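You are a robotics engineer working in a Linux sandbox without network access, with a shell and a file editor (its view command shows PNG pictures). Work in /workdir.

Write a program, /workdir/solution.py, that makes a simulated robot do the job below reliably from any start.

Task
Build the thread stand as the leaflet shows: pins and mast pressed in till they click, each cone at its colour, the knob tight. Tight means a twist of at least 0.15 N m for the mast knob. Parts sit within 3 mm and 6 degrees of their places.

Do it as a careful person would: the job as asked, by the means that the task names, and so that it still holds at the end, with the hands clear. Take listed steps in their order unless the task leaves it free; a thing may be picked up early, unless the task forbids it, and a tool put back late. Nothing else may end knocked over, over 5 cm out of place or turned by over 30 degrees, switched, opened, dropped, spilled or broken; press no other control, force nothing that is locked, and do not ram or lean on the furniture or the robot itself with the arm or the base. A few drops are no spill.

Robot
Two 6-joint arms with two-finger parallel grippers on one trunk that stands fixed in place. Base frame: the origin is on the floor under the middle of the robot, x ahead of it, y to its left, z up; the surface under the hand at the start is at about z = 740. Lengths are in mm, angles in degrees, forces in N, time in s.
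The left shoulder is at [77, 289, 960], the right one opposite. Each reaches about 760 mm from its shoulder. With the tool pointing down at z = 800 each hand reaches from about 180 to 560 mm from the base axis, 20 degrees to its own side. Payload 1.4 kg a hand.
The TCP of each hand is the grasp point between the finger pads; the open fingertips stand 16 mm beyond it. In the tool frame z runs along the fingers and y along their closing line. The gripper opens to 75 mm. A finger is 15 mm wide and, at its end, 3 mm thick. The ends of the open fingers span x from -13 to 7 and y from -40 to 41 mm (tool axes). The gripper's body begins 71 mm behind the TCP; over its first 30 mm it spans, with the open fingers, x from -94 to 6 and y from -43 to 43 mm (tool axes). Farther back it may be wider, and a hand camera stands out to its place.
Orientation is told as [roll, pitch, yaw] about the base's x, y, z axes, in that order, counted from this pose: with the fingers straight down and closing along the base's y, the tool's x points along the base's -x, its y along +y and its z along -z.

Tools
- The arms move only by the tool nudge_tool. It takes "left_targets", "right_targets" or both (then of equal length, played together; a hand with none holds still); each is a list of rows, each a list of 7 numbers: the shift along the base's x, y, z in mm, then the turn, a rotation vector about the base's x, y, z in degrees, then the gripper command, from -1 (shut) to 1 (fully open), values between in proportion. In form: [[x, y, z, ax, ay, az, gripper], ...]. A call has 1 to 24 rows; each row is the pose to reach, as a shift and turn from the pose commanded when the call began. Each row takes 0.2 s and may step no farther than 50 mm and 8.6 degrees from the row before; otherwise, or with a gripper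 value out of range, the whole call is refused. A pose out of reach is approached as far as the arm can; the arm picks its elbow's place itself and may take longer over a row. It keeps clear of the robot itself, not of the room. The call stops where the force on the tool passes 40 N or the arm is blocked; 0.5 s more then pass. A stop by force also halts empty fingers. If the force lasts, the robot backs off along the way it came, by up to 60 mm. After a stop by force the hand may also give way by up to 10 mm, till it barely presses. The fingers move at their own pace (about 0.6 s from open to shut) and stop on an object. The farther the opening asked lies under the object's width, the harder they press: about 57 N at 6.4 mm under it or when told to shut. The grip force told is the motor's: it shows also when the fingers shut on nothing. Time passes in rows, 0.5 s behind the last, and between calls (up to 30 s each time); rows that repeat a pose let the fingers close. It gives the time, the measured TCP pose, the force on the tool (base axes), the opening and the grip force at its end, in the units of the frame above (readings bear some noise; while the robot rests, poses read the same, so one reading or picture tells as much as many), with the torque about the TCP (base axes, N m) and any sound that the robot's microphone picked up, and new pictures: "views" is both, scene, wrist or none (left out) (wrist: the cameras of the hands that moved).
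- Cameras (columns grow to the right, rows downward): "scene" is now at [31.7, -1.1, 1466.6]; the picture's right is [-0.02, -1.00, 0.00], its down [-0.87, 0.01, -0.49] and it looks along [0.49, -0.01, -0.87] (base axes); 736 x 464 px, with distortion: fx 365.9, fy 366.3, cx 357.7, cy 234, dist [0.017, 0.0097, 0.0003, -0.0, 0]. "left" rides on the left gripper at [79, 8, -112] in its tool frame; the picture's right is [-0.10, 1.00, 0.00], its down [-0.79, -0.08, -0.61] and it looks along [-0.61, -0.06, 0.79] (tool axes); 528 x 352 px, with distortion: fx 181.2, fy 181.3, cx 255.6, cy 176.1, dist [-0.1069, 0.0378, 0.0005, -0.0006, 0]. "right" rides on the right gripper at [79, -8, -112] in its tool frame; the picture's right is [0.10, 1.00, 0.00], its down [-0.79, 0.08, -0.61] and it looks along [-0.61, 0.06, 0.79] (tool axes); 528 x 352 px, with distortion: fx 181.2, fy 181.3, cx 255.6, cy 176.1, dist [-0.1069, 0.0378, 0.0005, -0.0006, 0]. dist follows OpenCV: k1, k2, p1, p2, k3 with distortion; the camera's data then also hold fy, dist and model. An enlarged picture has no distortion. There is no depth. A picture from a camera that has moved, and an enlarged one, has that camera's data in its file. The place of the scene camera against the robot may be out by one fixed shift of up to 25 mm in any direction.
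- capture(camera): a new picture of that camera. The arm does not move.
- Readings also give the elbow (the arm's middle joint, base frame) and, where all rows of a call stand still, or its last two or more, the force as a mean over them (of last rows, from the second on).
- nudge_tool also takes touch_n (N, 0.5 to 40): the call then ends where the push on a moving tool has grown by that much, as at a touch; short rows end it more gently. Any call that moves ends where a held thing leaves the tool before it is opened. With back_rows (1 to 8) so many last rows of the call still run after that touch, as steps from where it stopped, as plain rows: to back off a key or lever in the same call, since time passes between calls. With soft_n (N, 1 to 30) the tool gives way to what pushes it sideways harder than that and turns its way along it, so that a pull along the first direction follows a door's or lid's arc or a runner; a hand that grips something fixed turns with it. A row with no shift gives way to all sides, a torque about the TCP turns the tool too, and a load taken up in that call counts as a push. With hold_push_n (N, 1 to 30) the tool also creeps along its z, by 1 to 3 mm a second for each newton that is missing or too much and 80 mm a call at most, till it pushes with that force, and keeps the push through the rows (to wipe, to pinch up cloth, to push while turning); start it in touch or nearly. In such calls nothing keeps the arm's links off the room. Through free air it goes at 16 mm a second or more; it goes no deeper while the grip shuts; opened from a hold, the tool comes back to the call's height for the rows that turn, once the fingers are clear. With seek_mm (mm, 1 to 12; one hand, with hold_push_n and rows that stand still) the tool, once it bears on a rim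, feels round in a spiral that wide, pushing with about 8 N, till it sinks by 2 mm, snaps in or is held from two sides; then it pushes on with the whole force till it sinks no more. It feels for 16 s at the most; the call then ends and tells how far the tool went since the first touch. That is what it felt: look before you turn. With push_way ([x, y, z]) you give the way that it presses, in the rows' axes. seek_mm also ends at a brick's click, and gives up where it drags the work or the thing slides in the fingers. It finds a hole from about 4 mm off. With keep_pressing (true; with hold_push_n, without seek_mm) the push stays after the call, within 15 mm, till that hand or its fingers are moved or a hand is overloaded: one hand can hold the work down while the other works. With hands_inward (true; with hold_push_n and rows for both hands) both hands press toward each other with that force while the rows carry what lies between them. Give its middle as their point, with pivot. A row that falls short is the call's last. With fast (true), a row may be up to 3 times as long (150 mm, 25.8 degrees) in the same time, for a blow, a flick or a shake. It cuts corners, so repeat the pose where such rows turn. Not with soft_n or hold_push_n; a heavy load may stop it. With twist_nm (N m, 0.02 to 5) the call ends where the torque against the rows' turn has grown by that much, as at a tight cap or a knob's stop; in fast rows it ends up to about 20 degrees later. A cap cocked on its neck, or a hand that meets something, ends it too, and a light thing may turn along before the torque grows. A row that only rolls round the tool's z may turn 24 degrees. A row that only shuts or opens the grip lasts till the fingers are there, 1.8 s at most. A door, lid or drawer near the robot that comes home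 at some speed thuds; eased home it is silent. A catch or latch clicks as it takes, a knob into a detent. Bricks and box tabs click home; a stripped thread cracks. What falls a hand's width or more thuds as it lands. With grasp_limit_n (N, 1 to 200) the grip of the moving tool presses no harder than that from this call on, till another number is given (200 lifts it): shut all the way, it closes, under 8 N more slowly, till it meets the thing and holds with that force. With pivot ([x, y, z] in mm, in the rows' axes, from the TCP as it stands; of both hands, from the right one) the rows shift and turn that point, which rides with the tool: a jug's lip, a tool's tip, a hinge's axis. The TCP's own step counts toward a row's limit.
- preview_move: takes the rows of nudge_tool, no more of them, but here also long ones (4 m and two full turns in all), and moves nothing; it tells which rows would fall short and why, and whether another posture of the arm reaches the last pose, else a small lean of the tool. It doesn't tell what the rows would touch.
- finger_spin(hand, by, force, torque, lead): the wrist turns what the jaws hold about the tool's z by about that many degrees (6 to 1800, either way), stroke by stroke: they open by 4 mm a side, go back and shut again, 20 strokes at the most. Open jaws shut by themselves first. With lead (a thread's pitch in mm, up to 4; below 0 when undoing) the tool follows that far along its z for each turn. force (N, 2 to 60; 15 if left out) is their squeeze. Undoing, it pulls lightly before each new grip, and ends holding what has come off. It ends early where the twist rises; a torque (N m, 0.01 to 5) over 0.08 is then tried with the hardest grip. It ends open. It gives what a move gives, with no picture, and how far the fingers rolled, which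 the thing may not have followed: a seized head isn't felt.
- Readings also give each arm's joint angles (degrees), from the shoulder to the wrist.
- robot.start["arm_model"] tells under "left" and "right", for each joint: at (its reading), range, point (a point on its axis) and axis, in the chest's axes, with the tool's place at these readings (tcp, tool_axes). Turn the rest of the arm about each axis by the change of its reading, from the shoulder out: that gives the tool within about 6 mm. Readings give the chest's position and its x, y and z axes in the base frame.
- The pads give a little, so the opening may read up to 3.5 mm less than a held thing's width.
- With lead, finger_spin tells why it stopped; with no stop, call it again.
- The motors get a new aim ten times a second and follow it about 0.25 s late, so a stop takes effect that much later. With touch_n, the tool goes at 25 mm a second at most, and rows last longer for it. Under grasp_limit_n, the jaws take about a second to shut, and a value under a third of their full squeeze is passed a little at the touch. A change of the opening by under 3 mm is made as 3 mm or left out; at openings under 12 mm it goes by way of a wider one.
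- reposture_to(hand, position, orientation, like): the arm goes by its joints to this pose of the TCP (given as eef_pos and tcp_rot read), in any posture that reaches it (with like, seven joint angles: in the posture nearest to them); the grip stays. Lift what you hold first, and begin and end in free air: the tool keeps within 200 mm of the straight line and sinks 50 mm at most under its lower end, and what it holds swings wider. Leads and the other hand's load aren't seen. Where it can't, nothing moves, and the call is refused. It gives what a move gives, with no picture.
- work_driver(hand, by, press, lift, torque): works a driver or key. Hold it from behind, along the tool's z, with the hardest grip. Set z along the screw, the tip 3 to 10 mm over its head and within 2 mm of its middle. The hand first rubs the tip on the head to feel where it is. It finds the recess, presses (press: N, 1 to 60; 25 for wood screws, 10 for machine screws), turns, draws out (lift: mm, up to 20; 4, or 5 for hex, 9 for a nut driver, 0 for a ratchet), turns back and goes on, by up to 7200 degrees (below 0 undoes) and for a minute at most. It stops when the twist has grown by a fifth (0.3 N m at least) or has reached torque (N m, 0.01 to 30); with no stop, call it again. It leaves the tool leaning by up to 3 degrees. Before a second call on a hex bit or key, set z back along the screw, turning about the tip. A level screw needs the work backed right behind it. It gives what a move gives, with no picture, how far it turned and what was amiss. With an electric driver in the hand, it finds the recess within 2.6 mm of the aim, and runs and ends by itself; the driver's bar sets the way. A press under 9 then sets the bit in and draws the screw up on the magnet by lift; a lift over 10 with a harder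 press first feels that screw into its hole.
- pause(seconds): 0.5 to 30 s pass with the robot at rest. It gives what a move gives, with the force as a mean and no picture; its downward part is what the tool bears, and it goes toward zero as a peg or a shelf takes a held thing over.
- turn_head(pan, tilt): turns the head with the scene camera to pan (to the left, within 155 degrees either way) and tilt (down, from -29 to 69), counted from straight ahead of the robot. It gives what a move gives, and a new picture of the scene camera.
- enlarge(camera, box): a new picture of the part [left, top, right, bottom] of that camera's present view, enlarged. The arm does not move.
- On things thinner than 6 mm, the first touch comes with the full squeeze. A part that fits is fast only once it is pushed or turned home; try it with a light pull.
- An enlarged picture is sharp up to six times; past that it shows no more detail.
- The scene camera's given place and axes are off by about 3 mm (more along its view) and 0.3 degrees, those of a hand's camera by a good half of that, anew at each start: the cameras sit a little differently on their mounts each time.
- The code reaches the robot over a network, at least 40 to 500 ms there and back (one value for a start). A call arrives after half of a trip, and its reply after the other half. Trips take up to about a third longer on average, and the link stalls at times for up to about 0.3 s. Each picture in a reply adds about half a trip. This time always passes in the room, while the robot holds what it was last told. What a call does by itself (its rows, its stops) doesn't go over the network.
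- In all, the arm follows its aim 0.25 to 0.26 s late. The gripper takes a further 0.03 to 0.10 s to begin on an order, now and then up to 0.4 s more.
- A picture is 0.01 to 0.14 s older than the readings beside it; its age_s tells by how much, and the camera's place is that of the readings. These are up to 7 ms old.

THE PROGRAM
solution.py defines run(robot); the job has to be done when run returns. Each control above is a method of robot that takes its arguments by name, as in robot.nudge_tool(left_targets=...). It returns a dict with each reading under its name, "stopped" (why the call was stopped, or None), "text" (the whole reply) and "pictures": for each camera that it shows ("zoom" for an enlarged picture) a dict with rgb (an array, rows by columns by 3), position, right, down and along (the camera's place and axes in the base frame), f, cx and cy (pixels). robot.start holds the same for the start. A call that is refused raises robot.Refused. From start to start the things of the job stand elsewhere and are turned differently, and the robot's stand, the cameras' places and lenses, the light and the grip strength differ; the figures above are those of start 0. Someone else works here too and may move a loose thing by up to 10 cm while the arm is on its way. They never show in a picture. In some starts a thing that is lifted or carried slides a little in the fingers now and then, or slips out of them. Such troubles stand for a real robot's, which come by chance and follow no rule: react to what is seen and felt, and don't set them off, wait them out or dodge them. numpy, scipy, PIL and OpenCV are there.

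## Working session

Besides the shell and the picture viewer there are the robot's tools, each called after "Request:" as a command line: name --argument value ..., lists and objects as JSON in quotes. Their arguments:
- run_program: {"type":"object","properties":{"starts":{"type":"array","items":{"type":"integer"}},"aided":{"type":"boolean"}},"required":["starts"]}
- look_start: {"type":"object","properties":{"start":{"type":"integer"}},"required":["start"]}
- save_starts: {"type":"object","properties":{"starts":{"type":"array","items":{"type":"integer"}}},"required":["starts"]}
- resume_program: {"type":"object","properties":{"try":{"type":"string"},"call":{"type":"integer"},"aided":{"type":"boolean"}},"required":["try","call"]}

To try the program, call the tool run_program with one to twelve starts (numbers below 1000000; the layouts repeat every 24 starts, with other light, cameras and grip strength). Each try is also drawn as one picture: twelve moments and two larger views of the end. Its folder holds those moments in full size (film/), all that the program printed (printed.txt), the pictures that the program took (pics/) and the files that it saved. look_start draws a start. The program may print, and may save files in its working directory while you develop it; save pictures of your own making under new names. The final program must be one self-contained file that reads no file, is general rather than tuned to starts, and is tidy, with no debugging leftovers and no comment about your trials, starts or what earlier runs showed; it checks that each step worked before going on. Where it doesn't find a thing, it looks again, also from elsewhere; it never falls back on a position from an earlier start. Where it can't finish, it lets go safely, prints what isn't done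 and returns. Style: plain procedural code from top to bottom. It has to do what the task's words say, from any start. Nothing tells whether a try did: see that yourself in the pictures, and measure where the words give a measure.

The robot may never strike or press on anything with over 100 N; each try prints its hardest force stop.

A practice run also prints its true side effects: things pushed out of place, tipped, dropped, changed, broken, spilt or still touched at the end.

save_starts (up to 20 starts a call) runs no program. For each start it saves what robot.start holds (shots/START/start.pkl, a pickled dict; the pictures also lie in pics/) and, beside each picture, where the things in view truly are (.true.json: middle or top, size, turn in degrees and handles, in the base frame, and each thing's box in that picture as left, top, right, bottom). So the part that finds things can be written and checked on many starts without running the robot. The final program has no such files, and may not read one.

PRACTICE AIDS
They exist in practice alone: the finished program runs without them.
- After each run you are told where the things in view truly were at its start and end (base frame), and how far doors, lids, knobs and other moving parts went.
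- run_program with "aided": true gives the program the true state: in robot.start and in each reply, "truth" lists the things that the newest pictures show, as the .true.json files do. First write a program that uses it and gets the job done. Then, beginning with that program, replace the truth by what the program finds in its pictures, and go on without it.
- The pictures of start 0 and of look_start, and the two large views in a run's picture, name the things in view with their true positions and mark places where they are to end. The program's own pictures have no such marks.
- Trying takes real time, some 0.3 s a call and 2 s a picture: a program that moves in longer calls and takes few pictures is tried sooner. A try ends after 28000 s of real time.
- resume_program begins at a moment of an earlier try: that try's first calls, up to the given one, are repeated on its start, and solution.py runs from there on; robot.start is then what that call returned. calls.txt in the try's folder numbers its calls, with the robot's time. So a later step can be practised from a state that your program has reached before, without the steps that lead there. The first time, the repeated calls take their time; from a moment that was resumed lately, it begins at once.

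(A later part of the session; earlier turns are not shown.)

```bash
cd /workdir/dev; cat src/50_base.py src/60_parts.py
```

```text
# ---------------------------------------------------------------- the base, and the hands' true places

COLOURS = {'yellow': (.85, .68, .12), 'green': (.2, .58, .28), 'red': (.75, .13, .13), 'blue': (.13, .3, .72)}
CREAM = np.array([.88, .84, .68])


def base_edges(colours=None):
    """The edges of the base and of the mat under it, from the top of the mast's hole."""
    edges = [box_edges(-55, 36, -158, 158, 0, 7, -GREY), box_edges(-5.3, 5.3, -7.3, 7.3, 0, 4, GREY),
             box_edges(-244.3, 104, -374, 374, MAT - DECK, 14, (.7, .3, 0))]
    for k, y in enumerate(PIN_HOLES):
        step = unit(CREAM - COLOURS[colours[k]]) * .6 if colours else (0, 0, 0)
        edges += [box_edges(-50.1, -33.1, y - 17, y + 17, .45, 5, step), ring_edge(np.array([0, y, 0]), 4.3, 8, GREY)]
    return np.vstack(edges)


def on_base(x=0., y=0., z=0.):
    return compose(S['base'], (np.array([x, y, z]), EYE3))


def plan_view(view, height, x_range, y_range, scale):
    """The view laid flat on a level: rows run along x, columns along y."""
    x, y = np.meshgrid(np.arange(*x_range, scale), np.arange(*y_range, scale), indexing='ij')
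    pixels = project(view, np.stack([x, y, 0 * x + height], -1)).astype(np.float32)
    return cv2.remap(view['image'], pixels[..., 0], pixels[..., 1], cv2.INTER_LINEAR)


def spot_base(view):
    """The rough pose of the base: a long pale board on a dark ground."""
    flat = plan_view(view, DECK, (150, 850), (-550, 550), 3.) @ GREY.astype(np.float32)
    x, y = np.meshgrid(np.arange(-40, 41) * 3., np.arange(-70, 71) * 3., indexing='ij')
    best = (-1, None)
    for yaw in np.arange(-24, 25, 3):
        u, v, _ = np.moveaxis(np.stack([x, y, 0 * x], -1) @ about_z(yaw), -1, 0)
        pattern = ((u > -58) & (u < 36) & (np.abs(v) < 158)).astype(np.float32)
        for hole in PIN_HOLES:
            pattern[(u > -50) & (u < -33) & (np.abs(v - hole) < 17)] = .5
        mask = ((u > -100) & (u < 80) & (np.abs(v) < 195)).astype(np.float32)
        match = np.nan_to_num(cv2.matchTemplate(flat, pattern, cv2.TM_CCOEFF_NORMED, mask=mask), posinf=0)
        _, score, _, (column, row) = cv2.minMaxLoc(match)
        if score > best[0]:
            best = (score, (np.array([150 + 3. * (row + 40), -550 + 3. * (column + 70), DECK]), about_z(yaw)))
    return best[1] if best[0] > .55 else None


def fit_base(views, spread, reaches, colours=None):
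    """Fits the base's place and turn, and the head camera's height and lean."""
    model, base, error = base_edges(colours), S['base'], S['head_error']
    shown = [model[in_view(view, placed(model, base)[:, :3])] for view in views]

    def outcome(x):
        return (base[0] + [x[0], x[1], 0], about_z(x[2]) @ base[1]), error + [0, 0, x[3], x[4], x[5], 0]

    def scenes(x):
        pose, head = outcome(x)
        return [(view, placed(edges, pose), displaced(camera_pose(view), head)) for view, edges in zip(views, shown)]

    x, _, share, _ = fit_edges(scenes, np.diag(np.square(spread)), reaches)
    S['base'], S['head_error'] = outcome(x)
    for view in views:
        view['pose'] = displaced(camera_pose(view), S['head_error'])
    return share


def colour_at(view, point):
    u, v = np.round(project(view, point)).astype(int)
    return view['image'][max(v - 2, 0):v + 3, max(u - 2, 0):u + 3].reshape(-1, 3).mean(0)


def read_labels(view):
    """The colour of the label before each pin hole."""
    seen = [unit(colour_at(view, on_base(-41.5, y)[0])) for y in PIN_HOLES]
    return max(itertools.permutations(COLOURS),
               key=lambda order: sum(colour @ unit(np.array(COLOURS[name])) for colour, name in zip(seen, order)))


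def find_base():
    for pan, tilt in ((-3, 57), (-3, 48), (15, 57), (-20, 57)):
        S['head'] = S['robot'].turn_head(pan=pan, tilt=tilt)['pictures']['scene']
        S['head_error'] = np.zeros(6)
        view = enlarged('scene')
        S['base'] = spot_base(view)
        if S['base'] is None:
            continue
        fit_base([view], (10, 10, 3, 15, .1, .1), (7, 5, 4, 3, 2, 2))
        near = close_up('scene', [on_base(x, y)[0] for x in (-60, 40) for y in (-160, 160)], 15)
        S['labels'] = read_labels(near)
        if fit_base([near, view], (5, 5, 1, 8, .25, .25), (6, 4, 3, 2, 1.5), S['labels']) > .6:
            S['marks'] = placed(base_edges(S['labels']), S['base'])
            S['fixed'] += [dict(kind='mat', pose=on_base(-70, 0, TABLE - DECK))]
            S['fixed'] += [dict(kind=kind, pose=on_base(-9.5, 0, MAT - DECK)) for kind in ('cleats', 'base')]
            return
    raise Trouble('the base is not to be seen')


def find_mount(hand, views):
    """Finds where a hand's camera truly sits, by the open fingers in one more picture added to the views."""
    arm = S[hand]
    picture = send(hand, [arm['command']], views='wrist')['pictures'][hand]
    arm['told_mount'] = compose(inverse(reading(hand)), camera_pose(picture))
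    gap = np.array([0, opening(hand) / 2, 0])
    edges = np.vstack([line_edge((start + gap) * side, (end + gap) * side, (0, out * side[1], 0), 1.5, GREY)
                       for start, end, out in FINGER_OUTLINE for side in ((1, 1, 1), (1, -1, 1))])
    views.append(close_up(hand, placed(edges, tool(hand))[:, :3], 8))
    shift, _, share, _ = fit_edges(lambda x: [(view, edges, shifted(arm['told_mount'], x)) for view in views],
                                   2.25 * EYE3, (12, 9, 6, 4, 2.5, 1.5))
    note('say', 'mount', hand, arm['told_mount'][0], shift, share)  #DEV
    arm['mount'] = shifted(arm['told_mount'], shift * (share > .5))


def rough_turn(view, edges, limit):
    """The turn of a hand camera, by up to limit, that lays the edges best on its picture."""
    soft = cv2.GaussianBlur(view['image'], (0, 0), 2)
    across, down = cv2.Sobel(soft, -1, 1, 0) / 8, cv2.Sobel(soft, -1, 0, 1) / 8
    corner = np.array(soft.shape[1::-1]) - 1
    swings = np.linspace(-limit, limit, 7 + 2 * int(.6 * limit))
    best = (-np.inf, None)
    for angles in itertools.product(swings, swings, np.linspace(-.4, .4, 5) * limit):
        step = np.r_[0, 0, 0, view['pose'][1] @ angles]
        pixels, normals = edge_normals(view, edges, displaced(view['pose'], step))
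        inside = ((pixels > 0) & (pixels < corner)).all(1)
        u, v = np.round(pixels[inside]).astype(int).T
        slopes = across[v, u] * normals[inside, :1] + down[v, u] * normals[inside, 1:]
        score = np.tanh((slopes * edges[inside, 9:]).sum(1) / .03).sum()
        if score > best[0]:
            best = (score, step)
    return best[1]


def marks_in(view):
    """The edges of the mat, the base and the steel parts that are fast in it, as far as a view shows them."""
    marks = [S['marks'][visible(view, S['marks'])]]
    for thing in S['parts']:
        if thing['kind'] in STEEL and thing['done']:
            edges = placed(outline(thing, view['pose'][0], 4.), thing['pose'])
            marks.append(edges[visible(view, edges, [thing])])
    return np.vstack(marks)


def fit_camera(view, pose, prior):
    """Fits the pose of a hand camera to the marks; returns its step, the information on it and the share that fits."""
    spread, start, reaches, needed = np.sqrt(np.trace(prior[3:, 3:])), np.zeros(6), (4, 2.5, 1.5), 25
    view['pose'] = pose
    if spread > 1:
        rough = S['marks'][in_view(view, S['marks'][:, :3])][::2] if spread > 3 else marks_in(view)
        start = rough_turn(view, rough, min(3 * spread, 15))
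        reaches, needed = (10, 8, 6, 4, 3, 2, 1.5), 120 if spread > 3 else 40
    view['pose'] = displaced(pose, start)
    edges = marks_in(view)
    step, told, share, count = fit_edges(lambda x: [(view, edges, displaced(pose, x))], prior, reaches, start)
    note('locate', view, edges, spread, step, share, count)  #DEV
    return step, told, share * (count >= needed)


def locate(hand, loaded=False):
    """Corrects a hand's errors by the marks in its camera's picture; returns the view.

    Where the marks are not near where they should be, or under a load, it allows for the arm's slack.
    """
    arm = S[hand]
    view = enlarged(hand)
    if arm['checked_at'] is not None:
        gone = difference(view['read'], arm['checked_at'])
        keep = np.r_[np.ones(15), np.full(6, .9 * np.exp(-length(gone[:3]) / 120 - length(gone[3:]) / 25))]
        arm['errors'] = arm['errors'] * keep
        arm['doubt'] = arm['doubt'] * np.outer(keep, keep) + np.diag((1 - keep ** 2) * ERROR_SPREAD ** 2)
    arm['checked_at'] = view['read']
    pose = compose(true_of(hand, view['read']), arm['mount'])
    _, slope = jacobian(lambda e: difference(compose(true_of(hand, view['read'], e), arm['mount']), pose),
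                        arm['errors'], .01)
    errors, best = arm['errors'], .5
    for doubt in (arm['doubt'], arm['doubt'] + np.diag(SLACK ** 2))[loaded:]:
        prior = slope @ doubt @ slope.T
        step, told, share = fit_camera(view, pose, prior)
        if share > best + .05:
            best, gain = share, doubt @ slope.T @ np.linalg.inv(prior)
            arm['errors'] = errors + gain @ step
            arm['doubt'] = doubt - gain @ (prior - np.linalg.inv(np.linalg.inv(prior) + told)) @ gain.T
        if share > .85:
            break
    view.update(pose=compose(true_of(hand, view['read']), arm['mount']), located=best > .5)
    note('located', view)  #DEV
    return view


def head_view(points, margin):
    """A close-up of the head camera, lined up with the marks of the base in it."""
    view = close_up('scene', points, margin)
    edges = S['marks'][visible(view, S['marks'])]
    shift, _, share, count = fit_edges(lambda x: [(view, edges, shifted(view['pose'], x))], np.diag([.5, .5, .01]), (4, 2.5, 1.5))
    note('say', 'head', shift, share, count)  #DEV
    view['pose'] = shifted(view['pose'], shift * (share > .6))
    return view

# ---------------------------------------------------------------- finding the parts

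# Hue, saturation and brightness, each from .. to, where the mat counts as a grey of .25.
TINTS = {
    'yellow': ((38, 62, .68, 1, .15, 9), (42, 62, .45, 1, .15, 9)), 'green': ((90, 150, .24, 1, .1, 9),),
    'red': ((-18, 13, .4, 1, .12, 9),), 'blue': ((200, 240, .24, 1, .12, 9),),
    'knob': ((12, 33, .66, 1, .22, 9), (8, 24, .8, 1, .1, 9), (12, 38, .66, 1, .6, 9),
             (12, 33, .6, 1, .6, 9), (12, 29, .5, 1, .4, 9)),
    'bar': ((138, 195, .11, .5, .1, 9),), 'disc': ((-40, 320, 0, .17, .37, .72),),
    'holder': ((-40, 320, 0, .27, .31, 9),), 'pin': ((-40, 320, 0, .62, .08, .75),),
    'mast': ((-40, 320, 0, .62, .08, .75),), 'rack': ((26, 46, .3, .75, .16, 9),),
    'block': ((26, 46, .3, .75, .16, 9),), 'leaflet': ((-40, 320, 0, .22, .42, 9),),
}

# The ways in which a thing can rest, as turns from upright.
STANDING, HEADSTAND = (0, 0, 0), (180, 0, 0)
RESTS = {
    'pin': (STANDING, (0, 90, 0)), 'disc': (STANDING,), 'holder': (STANDING, (0, 98.2, 0), HEADSTAND),
    'cone': (STANDING, (0, 95.3, 0)), 'mast': (STANDING, (0, 90, 0), (69.28, 69.28, 69.28)), 'bar': (STANDING,),
    'knob': (STANDING, HEADSTAND, (0, 90, 0)), 'rack': (STANDING,), 'block': (STANDING,),
    'leaflet': ((0, 30, 0),),
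}
STEEL = ('pin', 'mast')
FIXTURES = ('leaflet', 'rack', 'block')
PEDESTAL, SOCKET = 8., 12.
FAIR = .42  # the least share of a thing's outline that lies on edges where it truly is


def tint_of(thing):
    return thing.get('colour', thing['kind'])


def on_mat(points, margin=0.):
    x, y, _ = np.moveaxis((points - S['base'][0]) @ S['base'][1], -1, 0)
    return (np.abs(x + 70.15) < 174.15 - margin) & (np.abs(y) < 374 - margin)


def ground(points, width=0.):
    """The height of what a thing of that half width would rest on at points: the base, the mat or the table."""
    x, y, _ = np.moveaxis((points - S['base'][0]) @ S['base'][1], -1, 0)
    on_deck = (np.abs(x + 9.5) < 45.5) & (np.abs(y) < 158)
    return np.where(on_deck, DECK, np.where(on_mat(points, -width), MAT, TABLE))


def fixture(kind):
    return next(thing for thing in S['fixed'] if thing['kind'] == kind)


def resting_pose(kind, axes, spot):
    """The pose of a thing with its middle over a spot and its lowest point as high as that."""
    middle = axes[:, 2] * height_of(kind) / 2
    return spot - [middle[0], middle[1], (hull_points(kind) @ axes[2]).min()], axes


def is_upright(thing):
    return thing['pose'][1][2, 2] > .9


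def sample(image, view, points):
    pixels = project(view, points).astype(np.float32).reshape(-1, points.shape[-2], 2)
    values = [cv2.remap(image, pixels[k:k + 30000], None, cv2.INTER_LINEAR) for k in range(0, len(pixels), 30000)]
    return np.concatenate(values).reshape(points.shape[:-1] + image.shape[2:])


def balance(view):
    """Takes the mat's colour as this camera's grey."""
    spots = np.array([on_base(x, y, MAT - DECK)[0] for x in range(-230, 100, 15) for y in range(-360, 361, 15)])
    spots = spots[in_view(view, spots)]
    spots = spots[~hidden(view, spots)]
    if len(spots) > 60:
        S['grey'][view['camera']] = np.median(sample(view['image'], view, spots), 0)


def tint_map(view, tint):
    if 'hsv' not in view:
        view['even'] = (view['image'] * .25 / S['grey'][view['camera']]).astype(np.float32)
        view['hsv'] = cv2.cvtColor(view['even'], cv2.COLOR_RGB2HSV)
        view['hsv'][..., 0] = (view['hsv'][..., 0] + 40) % 360 - 40
    masks = [cv2.inRange(view['hsv'], np.float32(limits[::2]), np.float32(limits[1::2])) for limits in TINTS[tint]]
    return (np.max(masks, 0) > 0).astype(np.float32)


def silhouette(thing, eye, count):
    """Points round a thing as it shows from a place, the way out of it at each, and which lie on a cone's card."""
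    points = hull_of(thing)
    sight = unit(middle_of(thing) - eye)
    local = (points - eye) @ swing(-UP, sight)
    flat = -1000 * local[:, :2] / local[:, 2:]
    ring = cv2.convexHull(flat.astype(np.float32), returnPoints=False).ravel()
    ring = np.r_[ring, ring[0]]
    way = np.r_[0, np.cumsum(np.linalg.norm(np.diff(flat[ring], axis=0), axis=1))]
    at = np.interp((np.arange(count) + .5) / count * way[-1], way, np.arange(len(ring)))
    start, end = points[ring[at.astype(int)]], points[ring[at.astype(int) + 1]]
    rim = start + (at % 1)[:, None] * (end - start)
    out = np.cross(end - start, sight)
    out *= (np.sign(((rim - middle_of(thing)) * out).sum(1)) / np.linalg.norm(out, axis=1))[:, None]
    heights = (rim - thing['pose'][0]) @ thing['pose'][1][:, 2]
    return rim, out, (thing['kind'] == 'cone') & ((heights < 3) | (heights > 76.5))


def likeness(view, tinted, kind, rim, out, card, step):
    """How well each point of a silhouette fits: the thing's tint inside, and something else outside."""
    inner, outer = sample(tinted, view, rim - 1.3 * step * out), sample(tinted, view, rim + step * out)
    change = sample(view['even'], view, rim - step * out) - sample(view['even'], view, rim + step * out)
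    edge = np.minimum(np.linalg.norm(change, axis=-1) / .12, 1)
    if kind in STEEL:
        return inner * edge
    return np.where(card, edge * (1 - outer) * inner.mean(-1, keepdims=True) ** .5,
                    inner * (.2 + .5 * edge + .3 * (1 - outer)))


def ends_agree(view, thing):
    """Whether the end that a cone or the knob shows looks as it should: that tells which way it stands."""
    eye = (view['pose'][0] - thing['pose'][0]) @ thing['pose'][1]
    top, height = eye[2] > 0, height_of(thing['kind'])

    def ring(image, z, radius):
        return sample(image, view, placed(ring_edge(z * UP, radius, 12), thing['pose'])[:, :3]).mean()

    if thing['kind'] not in ('cone', 'knob') or abs(unit(eye)[2]) < .25:
        return 1.
    if thing['kind'] == 'knob':
        return float(top == (ring(view['image'], height * top, 1) > .75 * ring(view['image'], height * top, 5.5)))
    tinted = tint_map(view, tint_of(thing))
    shares = (ring(tinted, 75.5, 14), 1 - ring(tinted, height, 3)) if top else (1 - ring(tinted, 0, 18), 1 - ring(tinted, 0, 7))
    return float(np.minimum(1.6 * np.array(shares), 1).mean())


def evidence(view, thing):
    """How well a view bears a thing's pose out, from 0 to 1; None where too little of it shows."""
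    rim, out, card = silhouette(thing, view['pose'][0], 60)
    keep = in_view(view, rim, 3)
    keep[keep] = ~hidden(view, rim[keep] - 1.5 * out[keep], [thing])
    if keep.sum() < 16:
        return None
    step = max(1.2, 1.3 * length(middle_of(thing) - view['pose'][0]) / view['f'])
    tinted = tint_map(view, tint_of(thing))
    return float(likeness(view, tinted, thing['kind'], rim[keep], out[keep], card[keep], step).mean())


def fit_thing(thing, views, spread, reach, frame=None, plays=()):
    """Fits a thing's pose to views; plays are the covariances of the cameras' places, if these are not exact.

    The spread is that of its place and turn, in the room's axes or in a frame; reach is that of the search in mm.
    Returns the pose and the share of its outline that lies on edges.
    """
    kind, pose = thing['kind'], thing['pose']
    (middle, axes), axis = frame or (middle_of(thing), EYE3), pose[1][:, 2]
    scale = min(length(middle_of(thing) - view['pose'][0]) / view['f'] for view in views)

    def outcome(x):
        angles = axes @ x[3:6]
        turned = turn(angles - (angles @ axis) * axis * is_round(kind))
        return middle + axes @ x[:3] + turned @ (pose[0] - middle), turned @ pose[1]

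    def scenes(x):
        shifts = np.r_[x[6:], 0, 0, 0].reshape(-1, 3)
        return [(view, placed(edges, outcome(x)), shifted(view['pose'], shift))
                for view, edges, shift in zip(views, models, shifts)]

    prior = block_diag(np.diag(np.square(spread)), *plays)
    x, share = None, 0.
    for reaches in (np.geomspace(max(reach / scale, 2.5), 2.5, 5), (2.5, 1.5)):
        now = thing if x is None else dict(thing, pose=outcome(x))
        models = [outline(now, view['pose'][0], max(1.5, 2 * scale, size_of(kind) / 20)) for view in views]
        models = [edges[visible(view, placed(edges, now['pose']), [thing])] for view, edges in zip(views, models)]
        x, _, share, _ = fit_edges(scenes, prior, reaches, x)
    return outcome(x), share


def edge_scores(view, thing, slides):
    """How well a thing's outline lies on edges of a view, for each of many shifts."""
    edges = placed(outline(thing, view['pose'][0], max(2.5, size_of(thing['kind']) / 15)), thing['pose'])
    across = edge_normals(view, edges)[1] @ view['pose'][1][:, :2].T
    points = edges[:, :3] + slides[:, None]
    inner, outer = sample(view['image'], view, points - across), sample(view['image'], view, points + across)
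    contrast = np.linalg.norm(inner - outer, axis=-1) / (.04 + .1 * np.linalg.norm(inner + outer, axis=-1))
    shown = in_view(view, points) & (sample(view['blocked'], view, points) == 0)
    return np.where(shown, np.minimum(contrast, 1), .4).mean(1)


def refit(thing, views, plays, starts, slides, spread, frame=None):
    """Fits a thing that may be well off its pose, from the best of some starts with all of the slides.

    Takes the fit on as its pose if enough of its outline lies on edges of the first view; returns that share.
    """
    before, hull = thing['pose'], hull_of(thing)

    def drawback(poses):
        moved = hull_points(thing['kind'])[::3] @ poses[1].T + poses[0][..., None, :] - hull[::3]
        moved = np.linalg.norm(moved, axis=-1).mean(-1)
        return .1 * np.tanh(moved / 5) + .003 * moved

    trials = []
    for start in starts:
        scores = sum(weight * edge_scores(view, dict(thing, pose=start), slides) for view, weight in zip(views, (.75, .25)))
        scores -= drawback(shifted(start, slides))
        for _ in range(3):
            best = slides[scores.argmax()]
            trials.append((scores.max(), shifted(start, best)))
            scores[np.linalg.norm(slides - best, axis=1) < 3.5] = -1
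    fits = []
    for thing['pose'] in [before] + [pose for _, pose in sorted(trials, key=lambda trial: -trial[0])[:4]]:
        fits.append(fit_thing(thing, views, spread, 2.5, frame, plays))
    note('refit', fits, before)  #DEV
    thing['pose'] = max(fits, key=lambda fit: fit[1] - drawback(fit[0]))[0]
    share = fit_thing(thing, views[:1], (.4, .4, .4, .2, .2, .2), 0, None, plays[:1])[1]
    if share < FAIR:
        thing['pose'] = before
    return share


def resting_spread(thing, shift):
    turns = not (is_round(thing['kind']) and abs(thing['pose'][1][2, 2]) > .9)
    return np.array([shift, shift, .2, .3, .3, 60 * shift / size_of(thing['kind']) if turns else .1])


def unexplained(view, thing):
    """Marks the pixels that show neither the leaflet nor one of the other parts."""
    mask = np.ones(view['rgb'].shape[:2], np.float32)
    for known in standing_things([thing]):
        if known['kind'] in (*HOLDS, 'leaflet') and in_view(view, hull_of(known), -200).all():
            cv2.fillConvexPoly(mask, cv2.convexHull(project(view, hull_of(known)).round().astype(np.int32)), 0)
    return mask


def resting_axes(kind, rest):
    if kind == 'leaflet':
        yaws = np.arange(-24, 25, 2.)
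    elif kind in FIXTURES or (kind != 'bar' and rest in (STANDING, HEADSTAND)):
        yaws = [0.]
    else:
        yaws = np.arange(0, 180 if kind == 'bar' else 360, min(250 / size_of(kind), 15))
    return [S['base'][1] @ about_z(yaw) @ turn(rest) for yaw in yaws]


def sockets(kind):
    """Where the foot of a pin or of the mast can be while it stands: in its holder or in the base."""
    stand = fixture('rack' if kind == 'pin' else 'block')['pose']
    spots = [on_base(0, y, z)[0] for y in (PIN_HOLES if kind == 'pin' else (0,)) for z in (-SOCKET, 5 - SOCKET)]
    if stand is not None:
        spots += [stand[0] + y * stand[1][:, 1] for y in (np.arange(-75, 76) if kind == 'pin' else (0,))]
    return np.array(spots)


def candidates(view, thing, rests, lift):
    """The likeliest poses of a thing in a view, best first and well apart."""
    kind, eye = thing['kind'], view['pose'][0]
    pace = 7. if kind == 'leaflet' else 2.5
    free = unexplained(view, thing)
    tinted = tint_map(view, tint_of(thing)) * free
    blur = 1.2 * pace * view['f'] / length(S['base'][0] - eye)
    near = cv2.GaussianBlur(tinted, (0, 0), blur) + .2 * cv2.GaussianBlur(1 - free, (0, 0), blur)
    if kind in STEEL:
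        detail = np.abs(view['even'] - cv2.GaussianBlur(view['even'], (0, 0), blur)).sum(2)
        near *= cv2.GaussianBlur(detail, (0, 0), blur) > .03
    x, y = np.meshgrid(np.arange(-340, 300, pace), np.arange(-560, 560, pace))
    grid = np.stack([x.ravel(), y.ravel(), 0 * x.ravel()], 1) @ S['base'][1].T + S['base'][0]
    grid[:, 2] = TABLE if kind == 'leaflet' else ground(grid, .8 * SHAPES[kind][0][3]) + lift * on_mat(grid)
    found = []
    for rest in rests:
        spots = grid[grid[:, 2] == MAT] if kind in ('rack', 'block') else grid
        if kind in STEEL and rest == STANDING:
            spots = sockets(kind)
        else:
            middle = middle_of(dict(kind=kind, pose=resting_pose(kind, turn(rest), np.zeros(3))))
            spots = spots[sample(near, view, (spots + middle)[:, None])[:, 0] > .25]
        spots = spots[in_view(view, spots + [0, 0, 10])]
        cells = spots[:, 0] // 110 * 100 + spots[:, 1] // 110
        for cell in np.unique(cells):
            here = spots[cells == cell]
            for axes in resting_axes(kind, rest):
                rim, out, card = silhouette(dict(kind=kind, pose=resting_pose(kind, axes, here.mean(0))), eye, 36)
                rims = rim + (here - here.mean(0))[:, None]
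                shown = sample(free, view, rims - pace * out)
                scores = (likeness(view, tinted, kind, rims, out, card, .8 * pace) * shown).sum(1) / (.7 * shown + .3).sum(1)
                for _ in range(3 if kind == 'pin' else 1):
                    best = scores.argmax()
                    found.append((scores[best], rest, resting_pose(kind, axes, here[best])))
                    scores[np.linalg.norm(here - here[best], axis=1) < 20] = 0
    chosen = []
    for score, rest, pose in sorted(found, key=lambda entry: -entry[0]):
        if score > .3 and not any(rest == r and length(pose[0] - p[0]) < 15 for r, p in chosen):
            chosen.append((rest, pose))
    return [pose for _, pose in chosen[:6]]


def score_fit(view, thing, spread, reach):
    """Fits a thing to a view; returns how sure the find is, from 0 to about 1, and the share that lies on edges."""
    thing['pose'], share = fit_thing(thing, [view], spread, reach)
    return (evidence(view, thing) or 0) + .4 * (share - .8) - .4 * (1 - ends_agree(view, thing)), share


def search(view, thing, rests, lift):
    """Looks for a thing all over a view; returns how sure the find is.

    A part that fits badly as it would rest on a level may lean on the edge of something.
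    """
    kind, best = thing['kind'], (0., None)
    for thing['pose'] in candidates(view, thing, rests, lift):
        fixed = kind in FIXTURES or (kind in STEEL and is_upright(thing))
        play = 8. if kind == 'leaflet' else .6 if kind in STEEL and fixed else 3.
        score, share = score_fit(view, thing, resting_spread(thing, play), 1.4 * play + 1)
        found = [(score, thing['pose'])]
        if not fixed and .3 < score and share < .55:
            level = thing['pose']
            for step in ((0, 0, 0, 0, 0, 0), *(np.r_[0, 0, 4, way * np.cross(UP, level[1][:, 2])] for way in (-7, 7))):
                thing['pose'] = displaced(level, np.array(step, float))
                found.append((score_fit(view, thing, (3, 3, 3, 6, 6, 6), 6.)[0] - .08, thing['pose']))
        note('candidate', thing, found, share)  #DEV
        best = max([best] + [entry for entry in found if entry[0] > .5], key=lambda entry: entry[0])
    thing['pose'] = best[1]
    return best[0]
```

```bash
cd /workdir/dev; cat src/70_plan.py src/80_handling.py
```

```text
# ---------------------------------------------------------------- planning

# Points of the pads (x and z in the tool's axes), from their middle to the corners of their tip.
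PADS = ((-2.5, 2), (-2.5, 7), (-2.5, 11), (1.5, 12.7), (-6, 12.7))

# Where a thing may be taken: how far along its y, how high, from which side, and what that costs.
HOLDS = {
    'pin': ((0, 60, 0, 0), (0, 48, 0, .5), (0, 70, 0, .5)),
    'disc': ((0, 2.4, 0, 0),),
    'holder': ((0, 14, 0, 0), (0, 21, 0, 1)),
    'cone': ((0, 50, 0, 0), (0, 38, 0, 1), (0, 64, 0, .5), (0, 22, 0, 3)),
    'mast': tuple((0, z, yaw, cost) for z, cost in ((110, 0), (80, .5), (138, .5)) for yaw in (0, 90)),
    'bar': tuple((y, 4, 90, abs(y) / 40) for y in (-120, -90, -60, -30, 0)),
    'knob': ((0, 11.5, 0, 0),),
}
PAD_COSTS = {'disc': (0, 0, 0, 1.5, 1.5), 'holder': (0, 0, .7, 3, 3), 'bar': (0, 0, 1, 4, 4), 'knob': (0, 0, .5, 2, 2)}
LOW_THINGS = ('mat', 'cleats', 'base', 'pedestal', 'disc')
SPARE = 7.
CORNERWISE = 24.
HOP = 6.
PIN_TOP = DECK - SOCKET + 82


@functools.cache
def grasps(kind):
    """All ways to hold a thing: the tool's poses in the thing's axes, the widths and the costs.

    A holder that lies may also be taken by its ends.
    """
    poses, widths, costs = [], [], []
    form, low, high, a, b = next(piece for piece in SHAPES[kind] if piece[2] > HOLDS[kind][0][1])
    tilts = np.arange(-60, 61, 5.) if kind in ('disc', 'bar') else np.arange(-60, 160, 7.5)
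    skews = (0, -CORNERWISE, CORNERWISE) if kind == 'bar' else (0,)
    for (y, z, yaw, cost), tilt, skew in itertools.product(HOLDS[kind], tilts, skews):
        for (x, depth), extra in zip(PADS, PAD_COSTS.get(kind, (0, .7, 2, 5, 5))):
            axes = turn([0, skew, 0]) @ leaning(yaw, tilt)
            poses.append(([0, y, z] - axes @ [x, 0, depth], axes))
            widths.append(2 * (np.interp(z - 8, (low, high), (a, b)) if form == 'round' else a if yaw else b))
            costs.append(cost + extra + 8 * bool(skew))
    for side, (x, depth) in itertools.product((-90, 90), PADS[:3]) if kind == 'holder' else ():
        axes = turn([side, 0, 0])
        poses.append((height_of(kind) / 2 * UP - axes @ [x, 0, depth], axes))
        widths.append(height_of(kind))
        costs.append(2 + depth / 10)
    return stacked(poses), np.array(widths), np.array(costs)


def twins(kind, pose):
    """The poses that look like a pose."""
    turns = np.array([about_z(yaw) for yaw in range(0, 360, 15 if is_round(kind) else 180)])
    return compose(pose, (np.zeros((len(turns), 3)), turns))


def way_out(thing, pose):
    """How far a thing has to be lifted from a pose till it is free."""
    holes = np.array([on_base(0, y)[0] for y in PIN_HOLES])
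    if thing['kind'] in STEEL and pose[1][2, 2] > .9:
        top = DECK if ground(pose[0]) == DECK else MAT + height_of('rack' if thing['kind'] == 'pin' else 'block')
        return top - pose[0][2]
    if np.linalg.norm((holes - pose[0])[:, :2], axis=1).min() < 8:
        return PIN_TOP - pose[0][2]
    return max(0., on_base(0, 0, height_of('mast') - SOCKET)[0][2] - pose[0][2]) if pose[0][2] > PIN_TOP else 0.


def grasp_costs(hand, thing, pose, last=False, choices=None):
    """What each grasp costs with the thing at a pose, and the tool's pose for it.

    At their last place, discs and holders may slide down the last bit of their pin by themselves.
    """
    poses, widths = choices or grasps(thing['kind'])[:2]
    drop = last * {'disc': 8., 'holder': 4.}.get(thing['kind'], 0.)
    places, axes = twins(thing['kind'], pose)
    tools = compose((places[:, None], axes[:, None]), poses)
    costs = np.full(tools[0].shape[:2], np.inf)
    margin = reach_margin(hand, tools)
    able = (margin > 0) & (tools[1][..., 2, 2] < -.2) & (np.abs(tools[1][..., 2, 1]) < .55)
    able &= compose(tools, ((-2, 0, 15), EYE3))[0][..., 2] + drop > ground(pose[0], 20) - 12 * (ground(pose[0]) < DECK)
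    chosen = tools[0][able], tools[1][able]
    if able.any():
        margin = np.minimum(margin[able], reach_margin(hand, raised(chosen, way_out(thing, pose) + 15)))
        points, radii = arm_points(hand, chosen, np.broadcast_to(widths + 2 * SPARE, able.shape)[able])
        points[..., 2] += drop
        others = standing_things([thing])
        wary = radii + np.minimum(np.linalg.norm(points[0] - points[0, 0], axis=1) / 15, 6) * (radii > 0)
        floor = np.minimum((points[..., 2] - wary).min(1) - TABLE, 10)
        floor = np.minimum(floor, gaps(points, wary, [t for t in others if t['kind'] in LOW_THINGS], 10.))
        able[able] = keep = (floor > -.3) & (margin > 0)
        points, floor, margin = points[keep], floor[keep], margin[keep]
    if able.any():
        gap = gaps(points, radii, [t for t in others if t['kind'] not in LOW_THINGS], 25.)
        own = gaps(points, radii, [dict(thing, pose=raised(pose, drop))], 4.)
        angles = joints_for(hand, (tools[0][able], tools[1][able]))[0]
        steep = np.degrees(np.arccos(-tools[1][able][:, 2, 2]))
        cost = 5 * np.exp(-margin / 10) + 3 * np.exp(-floor / 1.5) + 12 * np.exp(-gap / 4) + 2 * np.exp(-gap / 12)
        cost += ((angles[:, 4] - 90) / 50) ** 2 + (angles[:, 5] / 100) ** 2 + ((steep - 25) / 35) ** 2
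        cost += (np.maximum(angles[:, 0], 0) / 62) ** 4
        costs[able] = np.where((gap > 0) & (own > 2), cost, np.inf)
    best, each = costs.argmin(0), np.arange(len(widths))
    return costs[best, each], (tools[0][best, each], tools[1][best, each])


def free_places(thing, lying):
    """Places where a thing can be put down, to be taken anew or by the other hand."""
    kind, others = thing['kind'], standing_things([thing])
    if kind in STEEL and not lying:
        holes = [on_base(0, y, 4 - SOCKET) for y in PIN_HOLES * (kind == 'pin')]
        return [hole for hole in holes if not any(length(hole[0] - t['pose'][0]) < 15 for t in others)]
    spots = np.array([on_base(x, y, MAT - DECK)[0] for x in range(-220, 1, 12) for y in range(-216, 217, 12)])
    far = np.max([np.linalg.norm((spots - shoulder(hand))[:, :2], axis=1) for hand in HANDS], 0)
    places = []
    for yaw in range(0, 360, 30) if lying else (0,):
        axes = S['base'][1] @ about_z(yaw) @ turn(RESTS[kind][lying])
        hulls = hull_of(dict(kind=kind, pose=resting_pose(kind, axes, np.zeros(3)))) + spots[:, None]
        room = gaps(hulls, np.zeros(hulls.shape[1]), [t for t in others if t['kind'] != 'mat'], 45.)
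        worth = np.where((room > 12) & on_mat(hulls, 25 if lying else 8).all(1), room - far / 10, -np.inf)
        for _ in range(2 if lying else 4):
            if np.isfinite(worth.max()):
                best = spots[worth.argmax()]
                places.append(resting_pose(kind, axes, best))
                worth[np.linalg.norm(spots - best, axis=1) < 90] = -np.inf
    return places


def plan(thing, goal, limit=np.inf):
    """The first move of the cheapest way to bring a thing to its goal, if that costs less than the limit.

    Each failure with the thing shuffles the costs of its grasps, so that the next try differs.
    """
    kind = thing['kind']
    _, widths, extras = grasps(kind)
    extras = extras + min(2. * thing['failures'], 8.) * np.random.default_rng(thing['failures']).random(len(extras))
    places = [thing['pose'], goal]
    tables = [[grasp_costs(hand, thing, thing['pose']) for hand in HANDS],
              [grasp_costs(hand, thing, goal, True) for hand in HANDS]]
    best = None
    for stage in range(2 + (kind not in ('disc', 'bar'))):
        least = sum(min(costs.min() for costs, _ in table) for table in tables[:2])
        if least + (HOP, 2 * HOP + 3, 2 * HOP + 6)[stage] >= limit:
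            break
        for place in free_places(thing, stage == 2) if stage else ():
            places.append(place)
            tables.append([grasp_costs(hand, thing, place) for hand in HANDS])
        costs = np.array([[costs + extras / 2 for costs, _ in table] for table in tables])
        moves = costs[:, None] + costs + HOP
        rest = np.where(np.arange(len(places)) == 1, 0, np.inf)
        for _ in range(3):
            rest = np.minimum(rest, (moves.min((2, 3)) + rest).min(1))
        totals = moves[0] + rest[:, None, None]
        to, side, k = np.unravel_index(totals.argmin(), totals.shape)
        if totals.min() < limit:
            limit = totals.min()
            take, give = ((tables[at][side][1][0][k], tables[at][side][1][1][k]) for at in (0, to))
            best = dict(cost=limit, thing=thing, hand=HANDS[side], width=widths[k], take=take, give=give,
                        origin=thing['pose'], place=places[to], last=to == 1)
    return best


# ---------------------------------------------------------------- taking and putting

SQUEEZE = {'pin': 200, 'mast': 200, 'bar': 30, 'disc': 8, 'holder': 15, 'cone': 15, 'knob': 20}
AIM = {'pin': .9, 'mast': .7, 'bar': .8, 'knob': .6}
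STIFFNESS = np.array([300., 430., 260., 20., 20., 20.])  # of the joints, in N m a radian

# Where a part is offered to its hole or pin, try after try: so far away from the shoulder, and to the left.
OFFERS = ((0, 0), (0, 0), (1.5, 0), (-1.5, 0), (0, 1.3), (0, -1.3), (2.8, 0), (-2.8, 0))


def within_reach(hand, pose, pull=0.):
    """The pose drawn toward the shoulder by pull; to be in reach it is drawn further or tilted outward."""
    inward = unit((shoulder(hand) - pose[0]) * [1, 1, 0])
    pulls, tilts = (grid.ravel() for grid in np.meshgrid(np.arange(0, 200, 2.), np.arange(21)))
    turns = np.array([turn(2 * k * np.cross(UP, inward)) for k in range(21)])
    poses = pose[0] + (pull + pulls[:, None]) * inward, turns[tilts] @ pose[1]
    best = np.argmin(pulls + 4 * tilts - 100 * np.minimum(reach_margin(hand, poses), 0))
    return poses[0][best], poses[1][best]


def is_near(a, b, shift, angle):
    step = difference(a, b)
    return length(step[:3]) < shift and length(step[3:]) < angle


def route(hand, corners):
    """Poses from corner to corner, along straight lines of the joints."""
    path = corners[:1]
    for start, end in zip(corners, corners[1:]):
        a, b, step = joints_for(hand, start)[0], joints_for(hand, end)[0], difference(end, start)
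        count = 1 + int(max(length(step[:3]) / 32, length(step[3:]) / 6, np.abs(b - a).max() / 9))
        path += [true_of(hand, forward(hand, a + (b - a) * (k + 1) / count)) for k in range(count)]
    return path


def travel(hand, goal):
    """Goes to a pose in free air by the lowest way that keeps the arm and its load clear of things."""
    start, best = tool(hand), (-np.inf, None)
    ways = ((885, 0), (930, 0), (930, 60), (970, 0), (970, 70), (1020, 0), (1020, 90), (1070, 40), (1070, 140), (1120, 80))
    for level, pull in ((0, 0),) * is_near(start, goal, 20, 12) + ways:
        vias = [within_reach(hand, raised(end, level - end[0][2]), pull) for end in (start, goal) if level > end[0][2]]
        path = route(hand, [start, *vias, goal])
        poses = stacked(path)
        points, radii = bulk(hand, poses)
        gap = np.minimum(gaps(points, radii, standing_things(), 30.), (points[..., 2] - radii).min(1) - TABLE)
        needed = [gap[k] - 2 + .2 * np.linalg.norm(poses[0] - poses[0][k], axis=1) for k in (0, -1)]
        slack = (gap - np.minimum(np.minimum(*needed), 25)).min()
        if slack > best[0] + 1:
            best = (slack, path[1:])
        if slack >= 0:
            break
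    note('travel', hand, level, pull, best[0], len(best[1]))  #DEV
    stopped = move(hand, *best[1], rest=2)
    if stopped:
        raise Trouble(f'the {hand} hand was stopped on its way: {stopped}')
    anchor(hand)


def park(hand):
    """Takes a hand to its side, out of the head camera's sight and of the other hand's way."""
    pose = np.array([215., -515. * side_of(hand), 1005.]), leaning(-50 * side_of(hand), 0)
    if length(tool(hand)[0] - pose[0]) > 40:
        travel(hand, pose)


def calibrate(hand):
    """Looks at the base in three postures, to learn the errors of an arm's readings."""
    fingers = []
    for x, y, z, yaw, tilt in ((-170, -50, 200, 0, 15), (-130, 10, 140, -25, 30), (-120, -110, 130, 25, 35)):
        place = on_base(x, y * side_of(hand), z)[0]
        travel(hand, within_reach(hand, (place, leaning(heading(place - shoulder(hand)) + yaw * side_of(hand), tilt))))
        find_mount(hand, fingers)
        view = locate(hand)
        if hand not in S['grey'] and view['located']:
            balance(view)
    if hand not in S['grey']:
        raise Trouble(f'the {hand} camera does not find the base')
    park(hand)


def lower(hand, goal, point=(0, 0, 0), touch=9.):
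    """Takes a point of the tool gently down as for a pose; returns how much is left, and whether it touched."""
    goal = shifted(tool(hand), miss_of(hand, goal, point))
    for _ in range(4):
        before = tool(hand)[0][2]
        stopped = move(hand, goal, shift=5., touch_n=touch)
        left = -miss_of(hand, goal, point)[2]
        if not stopped or left < 1.5 or before - tool(hand)[0][2] < 1.5 or S[hand]['lost']:
            break
    return left, bool(stopped)


def lift(hand, height, pace=16.):
    """Takes the tool straight up, as far as its reach allows; returns why it stopped."""
    return move(hand, *[within_reach(hand, raised(tool(hand), share * height)) for share in (.3, .6, 1)], shift=pace, rest=0)


def holds_something(hand):
    thing = S[hand]['holds']
    return thing is not None and not S[hand]['lost'] and thing['width'] - 6 < opening(hand) < thing['width'] + 5


def check_hold(hand):
    if not holds_something(hand):
        raise Trouble(f'the {S[hand]["holds"]["kind"]} is not between the fingers')


def depth_play(view, point, spread):
    """The play of a camera that is unsure only of how far away a point is."""
    ray = unit(point - view['pose'][0])
    return .01 * EYE3 + spread ** 2 * np.outer(ray, ray)


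def measure_held(hand, loaded=False):
    """Finds how a thing lies in the fingers, where it may have slid and swivelled; returns whether it was seen.

    The hand's camera cannot well tell how far away it is, so the head's camera looks too.
    """
    thing = S[hand]['holds']
    located = locate(hand, loaded)['located']
    place, axes = tool(hand)
    thing['pose'] = held_pose(hand)
    hull = hull_of(thing)
    hull = hull[np.linalg.norm(hull - thing['pose'][0], axis=1) < 95]
    views = [close_up(hand, hull, 16)]
    plays = [depth_play(views[0], thing['pose'][0], 2.)]
    if located and not loaded:
        views.append(head_view(hull, 30))
        plays.append(.4 * EYE3)
    pads, pace = place + 7 * axes[:, 2], min(7.5, 160 / size_of(thing['kind']))
    starts = [compose((pads, turn(k * pace * axes[:, 1])), shifted(thing['pose'], -pads)) for k in range(-8, 9)]
    slides = np.array([(x, 0, z) for x in range(-14, 15, 2) for z in range(-14, 15, 2)]) @ axes.T
    note('before', 'held', thing, views)  #DEV
    share = refit(thing, views, plays, starts, slides, (2, 1, 2, .7, 3, .7), (place, axes))
    note('after', 'held', thing, views, share, hand)  #DEV
    thing['in_hand'] = compose(inverse((place, axes)), thing['pose'])
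    return share >= FAIR


def gauge(hand):
    """The true pose of a held thing that may bear on something, which bends the arm more than its readings tell."""
    arm, thing = S[hand], S[hand]['holds']
    unloaded = arm['errors'], arm['doubt'], thing['in_hand']
    if thing['kind'] in STEEL:
        locate(hand, True)
    else:
        measure_held(hand, True)
    pose = held_pose(hand)
    note('look', hand, thing)  #DEV
    arm['errors'], arm['doubt'], thing['in_hand'] = unloaded
    return pose


def fingertips(pose, width=0.):
    """The height of the fingers' lowest point at a pose."""
    return (np.vstack(finger_points(width)) @ pose[1][2]).min() + pose[0][2]


def height_over(thing, pose):
    """How far the tool has to rise from a grasp till its fingers are well above the thing."""
    return max(hull_of(thing)[:, 2].max() - fingertips(pose) + 10, 28.)


def sight(hand, thing):
    """Makes a thing's pose exact in a close-up of a hand's camera; one that lies may lean on something."""
    depth = 3. if locate(hand)['located'] else 1.
    view = close_up(hand, hull_of(thing), 18)
    middle, across = middle_of(thing), unit(np.cross(UP, thing['pose'][1][:, 2]))
    lying = abs(thing['pose'][1][2, 2]) < .9
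    turns = [turn(pitch * across + yaw * UP) for pitch in (-20, -10, 0, 10, 20) for yaw in (-8, 0, 8)] if lying else [EYE3]
    starts = [compose((middle, turned), shifted(thing['pose'], -middle)) for turned in turns]
    slides = np.array(list(itertools.product(np.arange(-9, 9.1, 1.5), repeat=2))) @ view['pose'][1][:, :2].T
    lean = 4. if lying else 1.5
    note('before', 'take', thing, [view])  #DEV
    share = refit(thing, [view], [depth_play(view, middle, depth)], starts, slides, (2.5, 2.5, 1.5, lean, lean, 3))
    note('after', 'take', thing, [view], share, hand)  #DEV
    if share < FAIR:
        raise Trouble(f'the {thing["kind"]} is not where it was')


def take(step):
    """Takes a thing as planned and lifts it free."""
    hand, thing = step['hand'], step['thing']
    kind, planned = thing['kind'], compose(inverse(step['take']), thing['pose'])
    rise = height_over(thing, step['take'])
    S[hand].update(grip=grip_for(step['width'] + 2 * SPARE), lost=False)
    travel(hand, within_reach(hand, raised(step['take'], rise)))
    sight(hand, thing)
    grasp = compose(thing['pose'], inverse(planned))
    settle(hand, within_reach(hand, raised(grasp, rise - 5)), 2.)
    left, touched = lower(hand, grasp)
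    if left > 5:
        raise Trouble(f'the fingers met something above the {kind}')
    settle(hand, raised(grasp, left + 1.5) if touched else grasp, 1.2)
    set_opening(hand, 0, grasp_limit_n=SQUEEZE[kind])
    slip = difference(compose(inverse(tool(hand)), thing['pose']), planned) * [1, 0, 1, 0, 1, 0]
    thing.update(in_hand=displaced(planned, slip), width=step['width'], home=False, handled=True)
    step['origin'], S[hand]['holds'] = thing['pose'], thing
    note('state', hand, 'shut', grasp)  #DEV
    check_hold(hand)
    stopped = move(hand, raised(tool(hand), way_out(thing, thing['pose']) + 4), shift=8., rest=0)
    if stopped or lift(hand, 22):
        raise Trouble(f'the {kind} did not come up with the fingers')


def release(hand):
    """Opens the fingers and takes them up."""
    thing = S[hand]['holds']
    set_opening(hand, min(opening(hand), thing['width'] + 5) + 2 * SPARE - 1, grasp_limit_n=200)
    S[hand]['holds'] = None
    lift(hand, height_over(thing, tool(hand)) + (0 if thing['kind'] in STEEL else way_out(thing, thing['pose']) / 2))


def press(hand, seat):
    """Pushes a held pin or mast down from its seat's pose, harder and harder, till it clicks.

    The soft joints give way to the push, so each is commanded further by as much as it will give.
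    """
    angles = joints_for(hand, seat)[0]
    give = np.degrees(np.degrees(-joint_slopes(hand, angles, S[hand]['holds']['in_hand'][0])[2]) / 1000 / STIFFNESS)
    for force in range(2, 60, 6):
        stopped = 'snap' in S['heard'] or drive(hand, [angles + force * give], rest=2)['stopped']
        note('press', hand, force, seat, give)  #DEV
        if stopped:
            break
    drive(hand, [angles + 3 * give], rest=2)
    note('press', hand, 'eased', seat, give)  #DEV
    return 'snap' in S['heard']


def dip(hand, mouth):
    """Lines the held thing up over its hole or pin and dips it in; returns whether it went in.

    The shoulder dips it in alone, as the other joints would stick and jerk.
    """
    thing = S[hand]['holds']
    kind, foot = thing['kind'], thing['in_hand'][0]
    way = joint_slopes(hand, read_angles(hand), foot)[:, 1]
    along = way / way[2]
    settle(hand, shifted(mouth, 3.5 * along), AIM.get(kind, 1.3), foot, along)
    command, depth = joints(hand, S[hand]['command'])[0], 4.5 - miss_of(hand, mouth, foot)[2]
    ahead = command[1] - read_angles(hand)[1]
    steps = np.linspace(.4, 1, 3) * (JOINT_PLAY[1] - ahead - depth / way[2])
    drive(hand, [command + [0, step, 0, 0, 0, 0] for step in steps])
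    note('say', 'dipped', miss_of(hand, mouth, foot), S['reading'][hand + '_force'])  #DEV
    if kind != 'knob':
        move(hand, shifted(tool(hand), miss_of(hand, raised(mouth, -8), foot)), shift=2.)
    check_hold(hand)
    place, axes = gauge(hand)
    miss = compose(mouth, thing['in_hand'])[0] - place
    note('say', 'dip', miss, 'read', miss_of(hand, mouth, foot), 'tilt', np.degrees(np.arccos(min(axes[2, 2], 1))), S['reading'][hand + '_force'])  #DEV
    if kind == 'knob':
        return miss[2] > 1.5 and length(miss[:2]) < 2.2 and axes[2, 2] > .985
    return (miss[2] > 4 and axes[2, 2] > .985) or 'snap' in S['heard']


def set_down(hand, goal, entry, last):
    """Lowers the held thing, over its pin or into its hole if it has one; returns whether it got there."""
    thing = S[hand]['holds']
    kind, foot, seat = thing['kind'], thing['in_hand'][0], compose(goal, thing['in_hand'])[0][2]
    S['heard'] = ''
    if not entry or kind == 'cone':
        settle(hand, raised(goal, entry + 5), 1.5, foot)
    elif not dip(hand, raised(goal, entry)):
        return False
    if kind in STEEL and entry:
        if entry > SOCKET + 1:
            lower(hand, raised(goal, 2), foot, 6.)
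        return not last or press(hand, goal)
    if kind == 'knob' and last:
        return True
    if kind == 'bar' and last:
        lower(hand, raised(goal, -1), foot, 6.)
        above = gauge(hand)[0][2] - seat
        note('say', 'bar above its seat', above)  #DEV
        return above < 2.3
    threaded = entry and kind in ('disc', 'holder')
    left, _ = lower(hand, raised(goal, max(0., seat + 1.5 - fingertips(goal, opening(hand))) if threaded else 0.), foot)
    note('state', hand, 'lowered', goal)  #DEV
    return left < (entry - 15 if threaded else 8)


def aim(step):
    """The tool's pose that has the held thing at its place, however it lies in the fingers by now."""
    hand, thing, (place, axes) = step['hand'], step['thing'], step['place']
    now = step['give'][1] @ thing['in_hand'][1]
    if is_round(thing['kind']):
        axes = swing(now[:, 2], axes[:, 2]) @ now
    else:
        axes = max(twins(thing['kind'], (place, axes))[1], key=lambda twin: (twin * now).sum())
    pose = compose((place, axes), inverse(thing['in_hand']))
    if not is_near(pose, step['give'], 8, 10):
        hold = stacked([inverse(thing['in_hand'])]), np.array([thing['width']])
        costs, tools = grasp_costs(hand, thing, step['place'], step['last'], hold)
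        note('say', 'replan', difference(pose, step['give']), costs)  #DEV
        if not np.isfinite(costs[0]):
            raise Trouble(f'the {thing["kind"]} lies badly in the fingers')
        pose = step['give'] = tools[0][0], tools[1][0]
    return pose


def hover(step, height):
    """Brings the held thing over its place and measures it there; returns whether it was seen."""
    hand = step['hand']
    for _ in range(3):
        goal = aim(step)
        travel(hand, within_reach(hand, raised(goal, height)))
        check_hold(hand)
        seen = measure_held(hand)
        if is_near(aim(step), goal, 12, 12):
            return seen
    raise Trouble(f'the {step["thing"]["kind"]} does not stay put in the fingers')


def put(step):
    """Brings the held thing to its place and lets it go."""
    hand, thing = step['hand'], step['thing']
    entry, unseen = way_out(thing, step['place']), 0
    for ahead, aside in OFFERS if entry else OFFERS[:2]:
        unseen += not hover(step, entry + 20)
        if unseen > 1:
            break
        goal = shifted(aim(step), about_z(heading(step['place'][0] - shoulder(hand))) @ [ahead, aside, 0])
        note('say', 'offer', ahead, aside)  #DEV
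        if move(hand, raised(goal, entry + 7), shift=8., rest=2):
            raise Trouble(f'the {thing["kind"]} met something or slipped')
        locate(hand)
        if set_down(hand, goal, entry, step['last']):
            check_hold(hand)
            thing.update(pose=step['place'], home='snap' in S['heard'] or (step['last'] and thing['kind'] != 'knob'))
            release(hand)
            return
        check_hold(hand)
        lift(hand, goal[0][2] + entry + 20 - tool(hand)[0][2], 8.)
    raise Trouble(f'the {thing["kind"]} does not go into its place')


def let_go(hand):
    """Opens the fingers where they are and takes them up."""
    width = opening(hand) if S[hand]['holds'] is None else S[hand]['holds']['width']
    S[hand]['holds'] = None
    set_opening(hand, max(width, opening(hand)) + 2 * SPARE, grasp_limit_n=200)
    lift(hand, 60)


def lay_down(hand):
    """Lowers the held thing to a free spot of the mat, just as it lies in the fingers."""
    thing = S[hand]['holds']
    spots = [place for place, _ in free_places(dict(thing, kind='disc'), False)]
    spot = min(spots, key=lambda place: length(place - shoulder(hand)), default=tool(hand)[0])
    axes = leaning(heading(spot - shoulder(hand)), 20)
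    hull = hull_of(dict(thing, pose=held_pose(hand, (np.zeros(3), axes))))
    low = min(hull[:, 2].min(), fingertips((np.zeros(3), axes)))
    goal = np.r_[(spot - hull.mean(0))[:2], ground(spot) + 1 - low], axes
    travel(hand, within_reach(hand, raised(goal, 40)))
    lower(hand, within_reach(hand, goal))
    thing['pose'] = held_pose(hand)


def recover(step):
    """After something went wrong, puts down what the hand still holds and leaves the hand in free air."""
    hand, thing = step['hand'], step['thing']
    thing.update(failures=thing['failures'] + 1, last_seen=tool(hand)[0])
    places = [step['origin']]
    if holds_something(hand) and thing['kind'] != 'bar':
        places += [place for lying in range(1 + (thing['kind'] != 'disc')) for place in free_places(thing, lying)]
    tries = 0
    for place in places:
        way = dict(step, give=step['take'], place=place, last=False)
        with contextlib.suppress(Trouble, S['robot'].Refused):
            if holds_something(hand) and tries < 3:
                aim(way)
                tries += 1
                note('say', 'putting back', place[0] - S['base'][0])  #DEV
                put(way)
                return
    with contextlib.suppress(Trouble, S['robot'].Refused):
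        if holds_something(hand):
            note('say', 'laying down')  #DEV
            lay_down(hand)
    let_go(hand)
```

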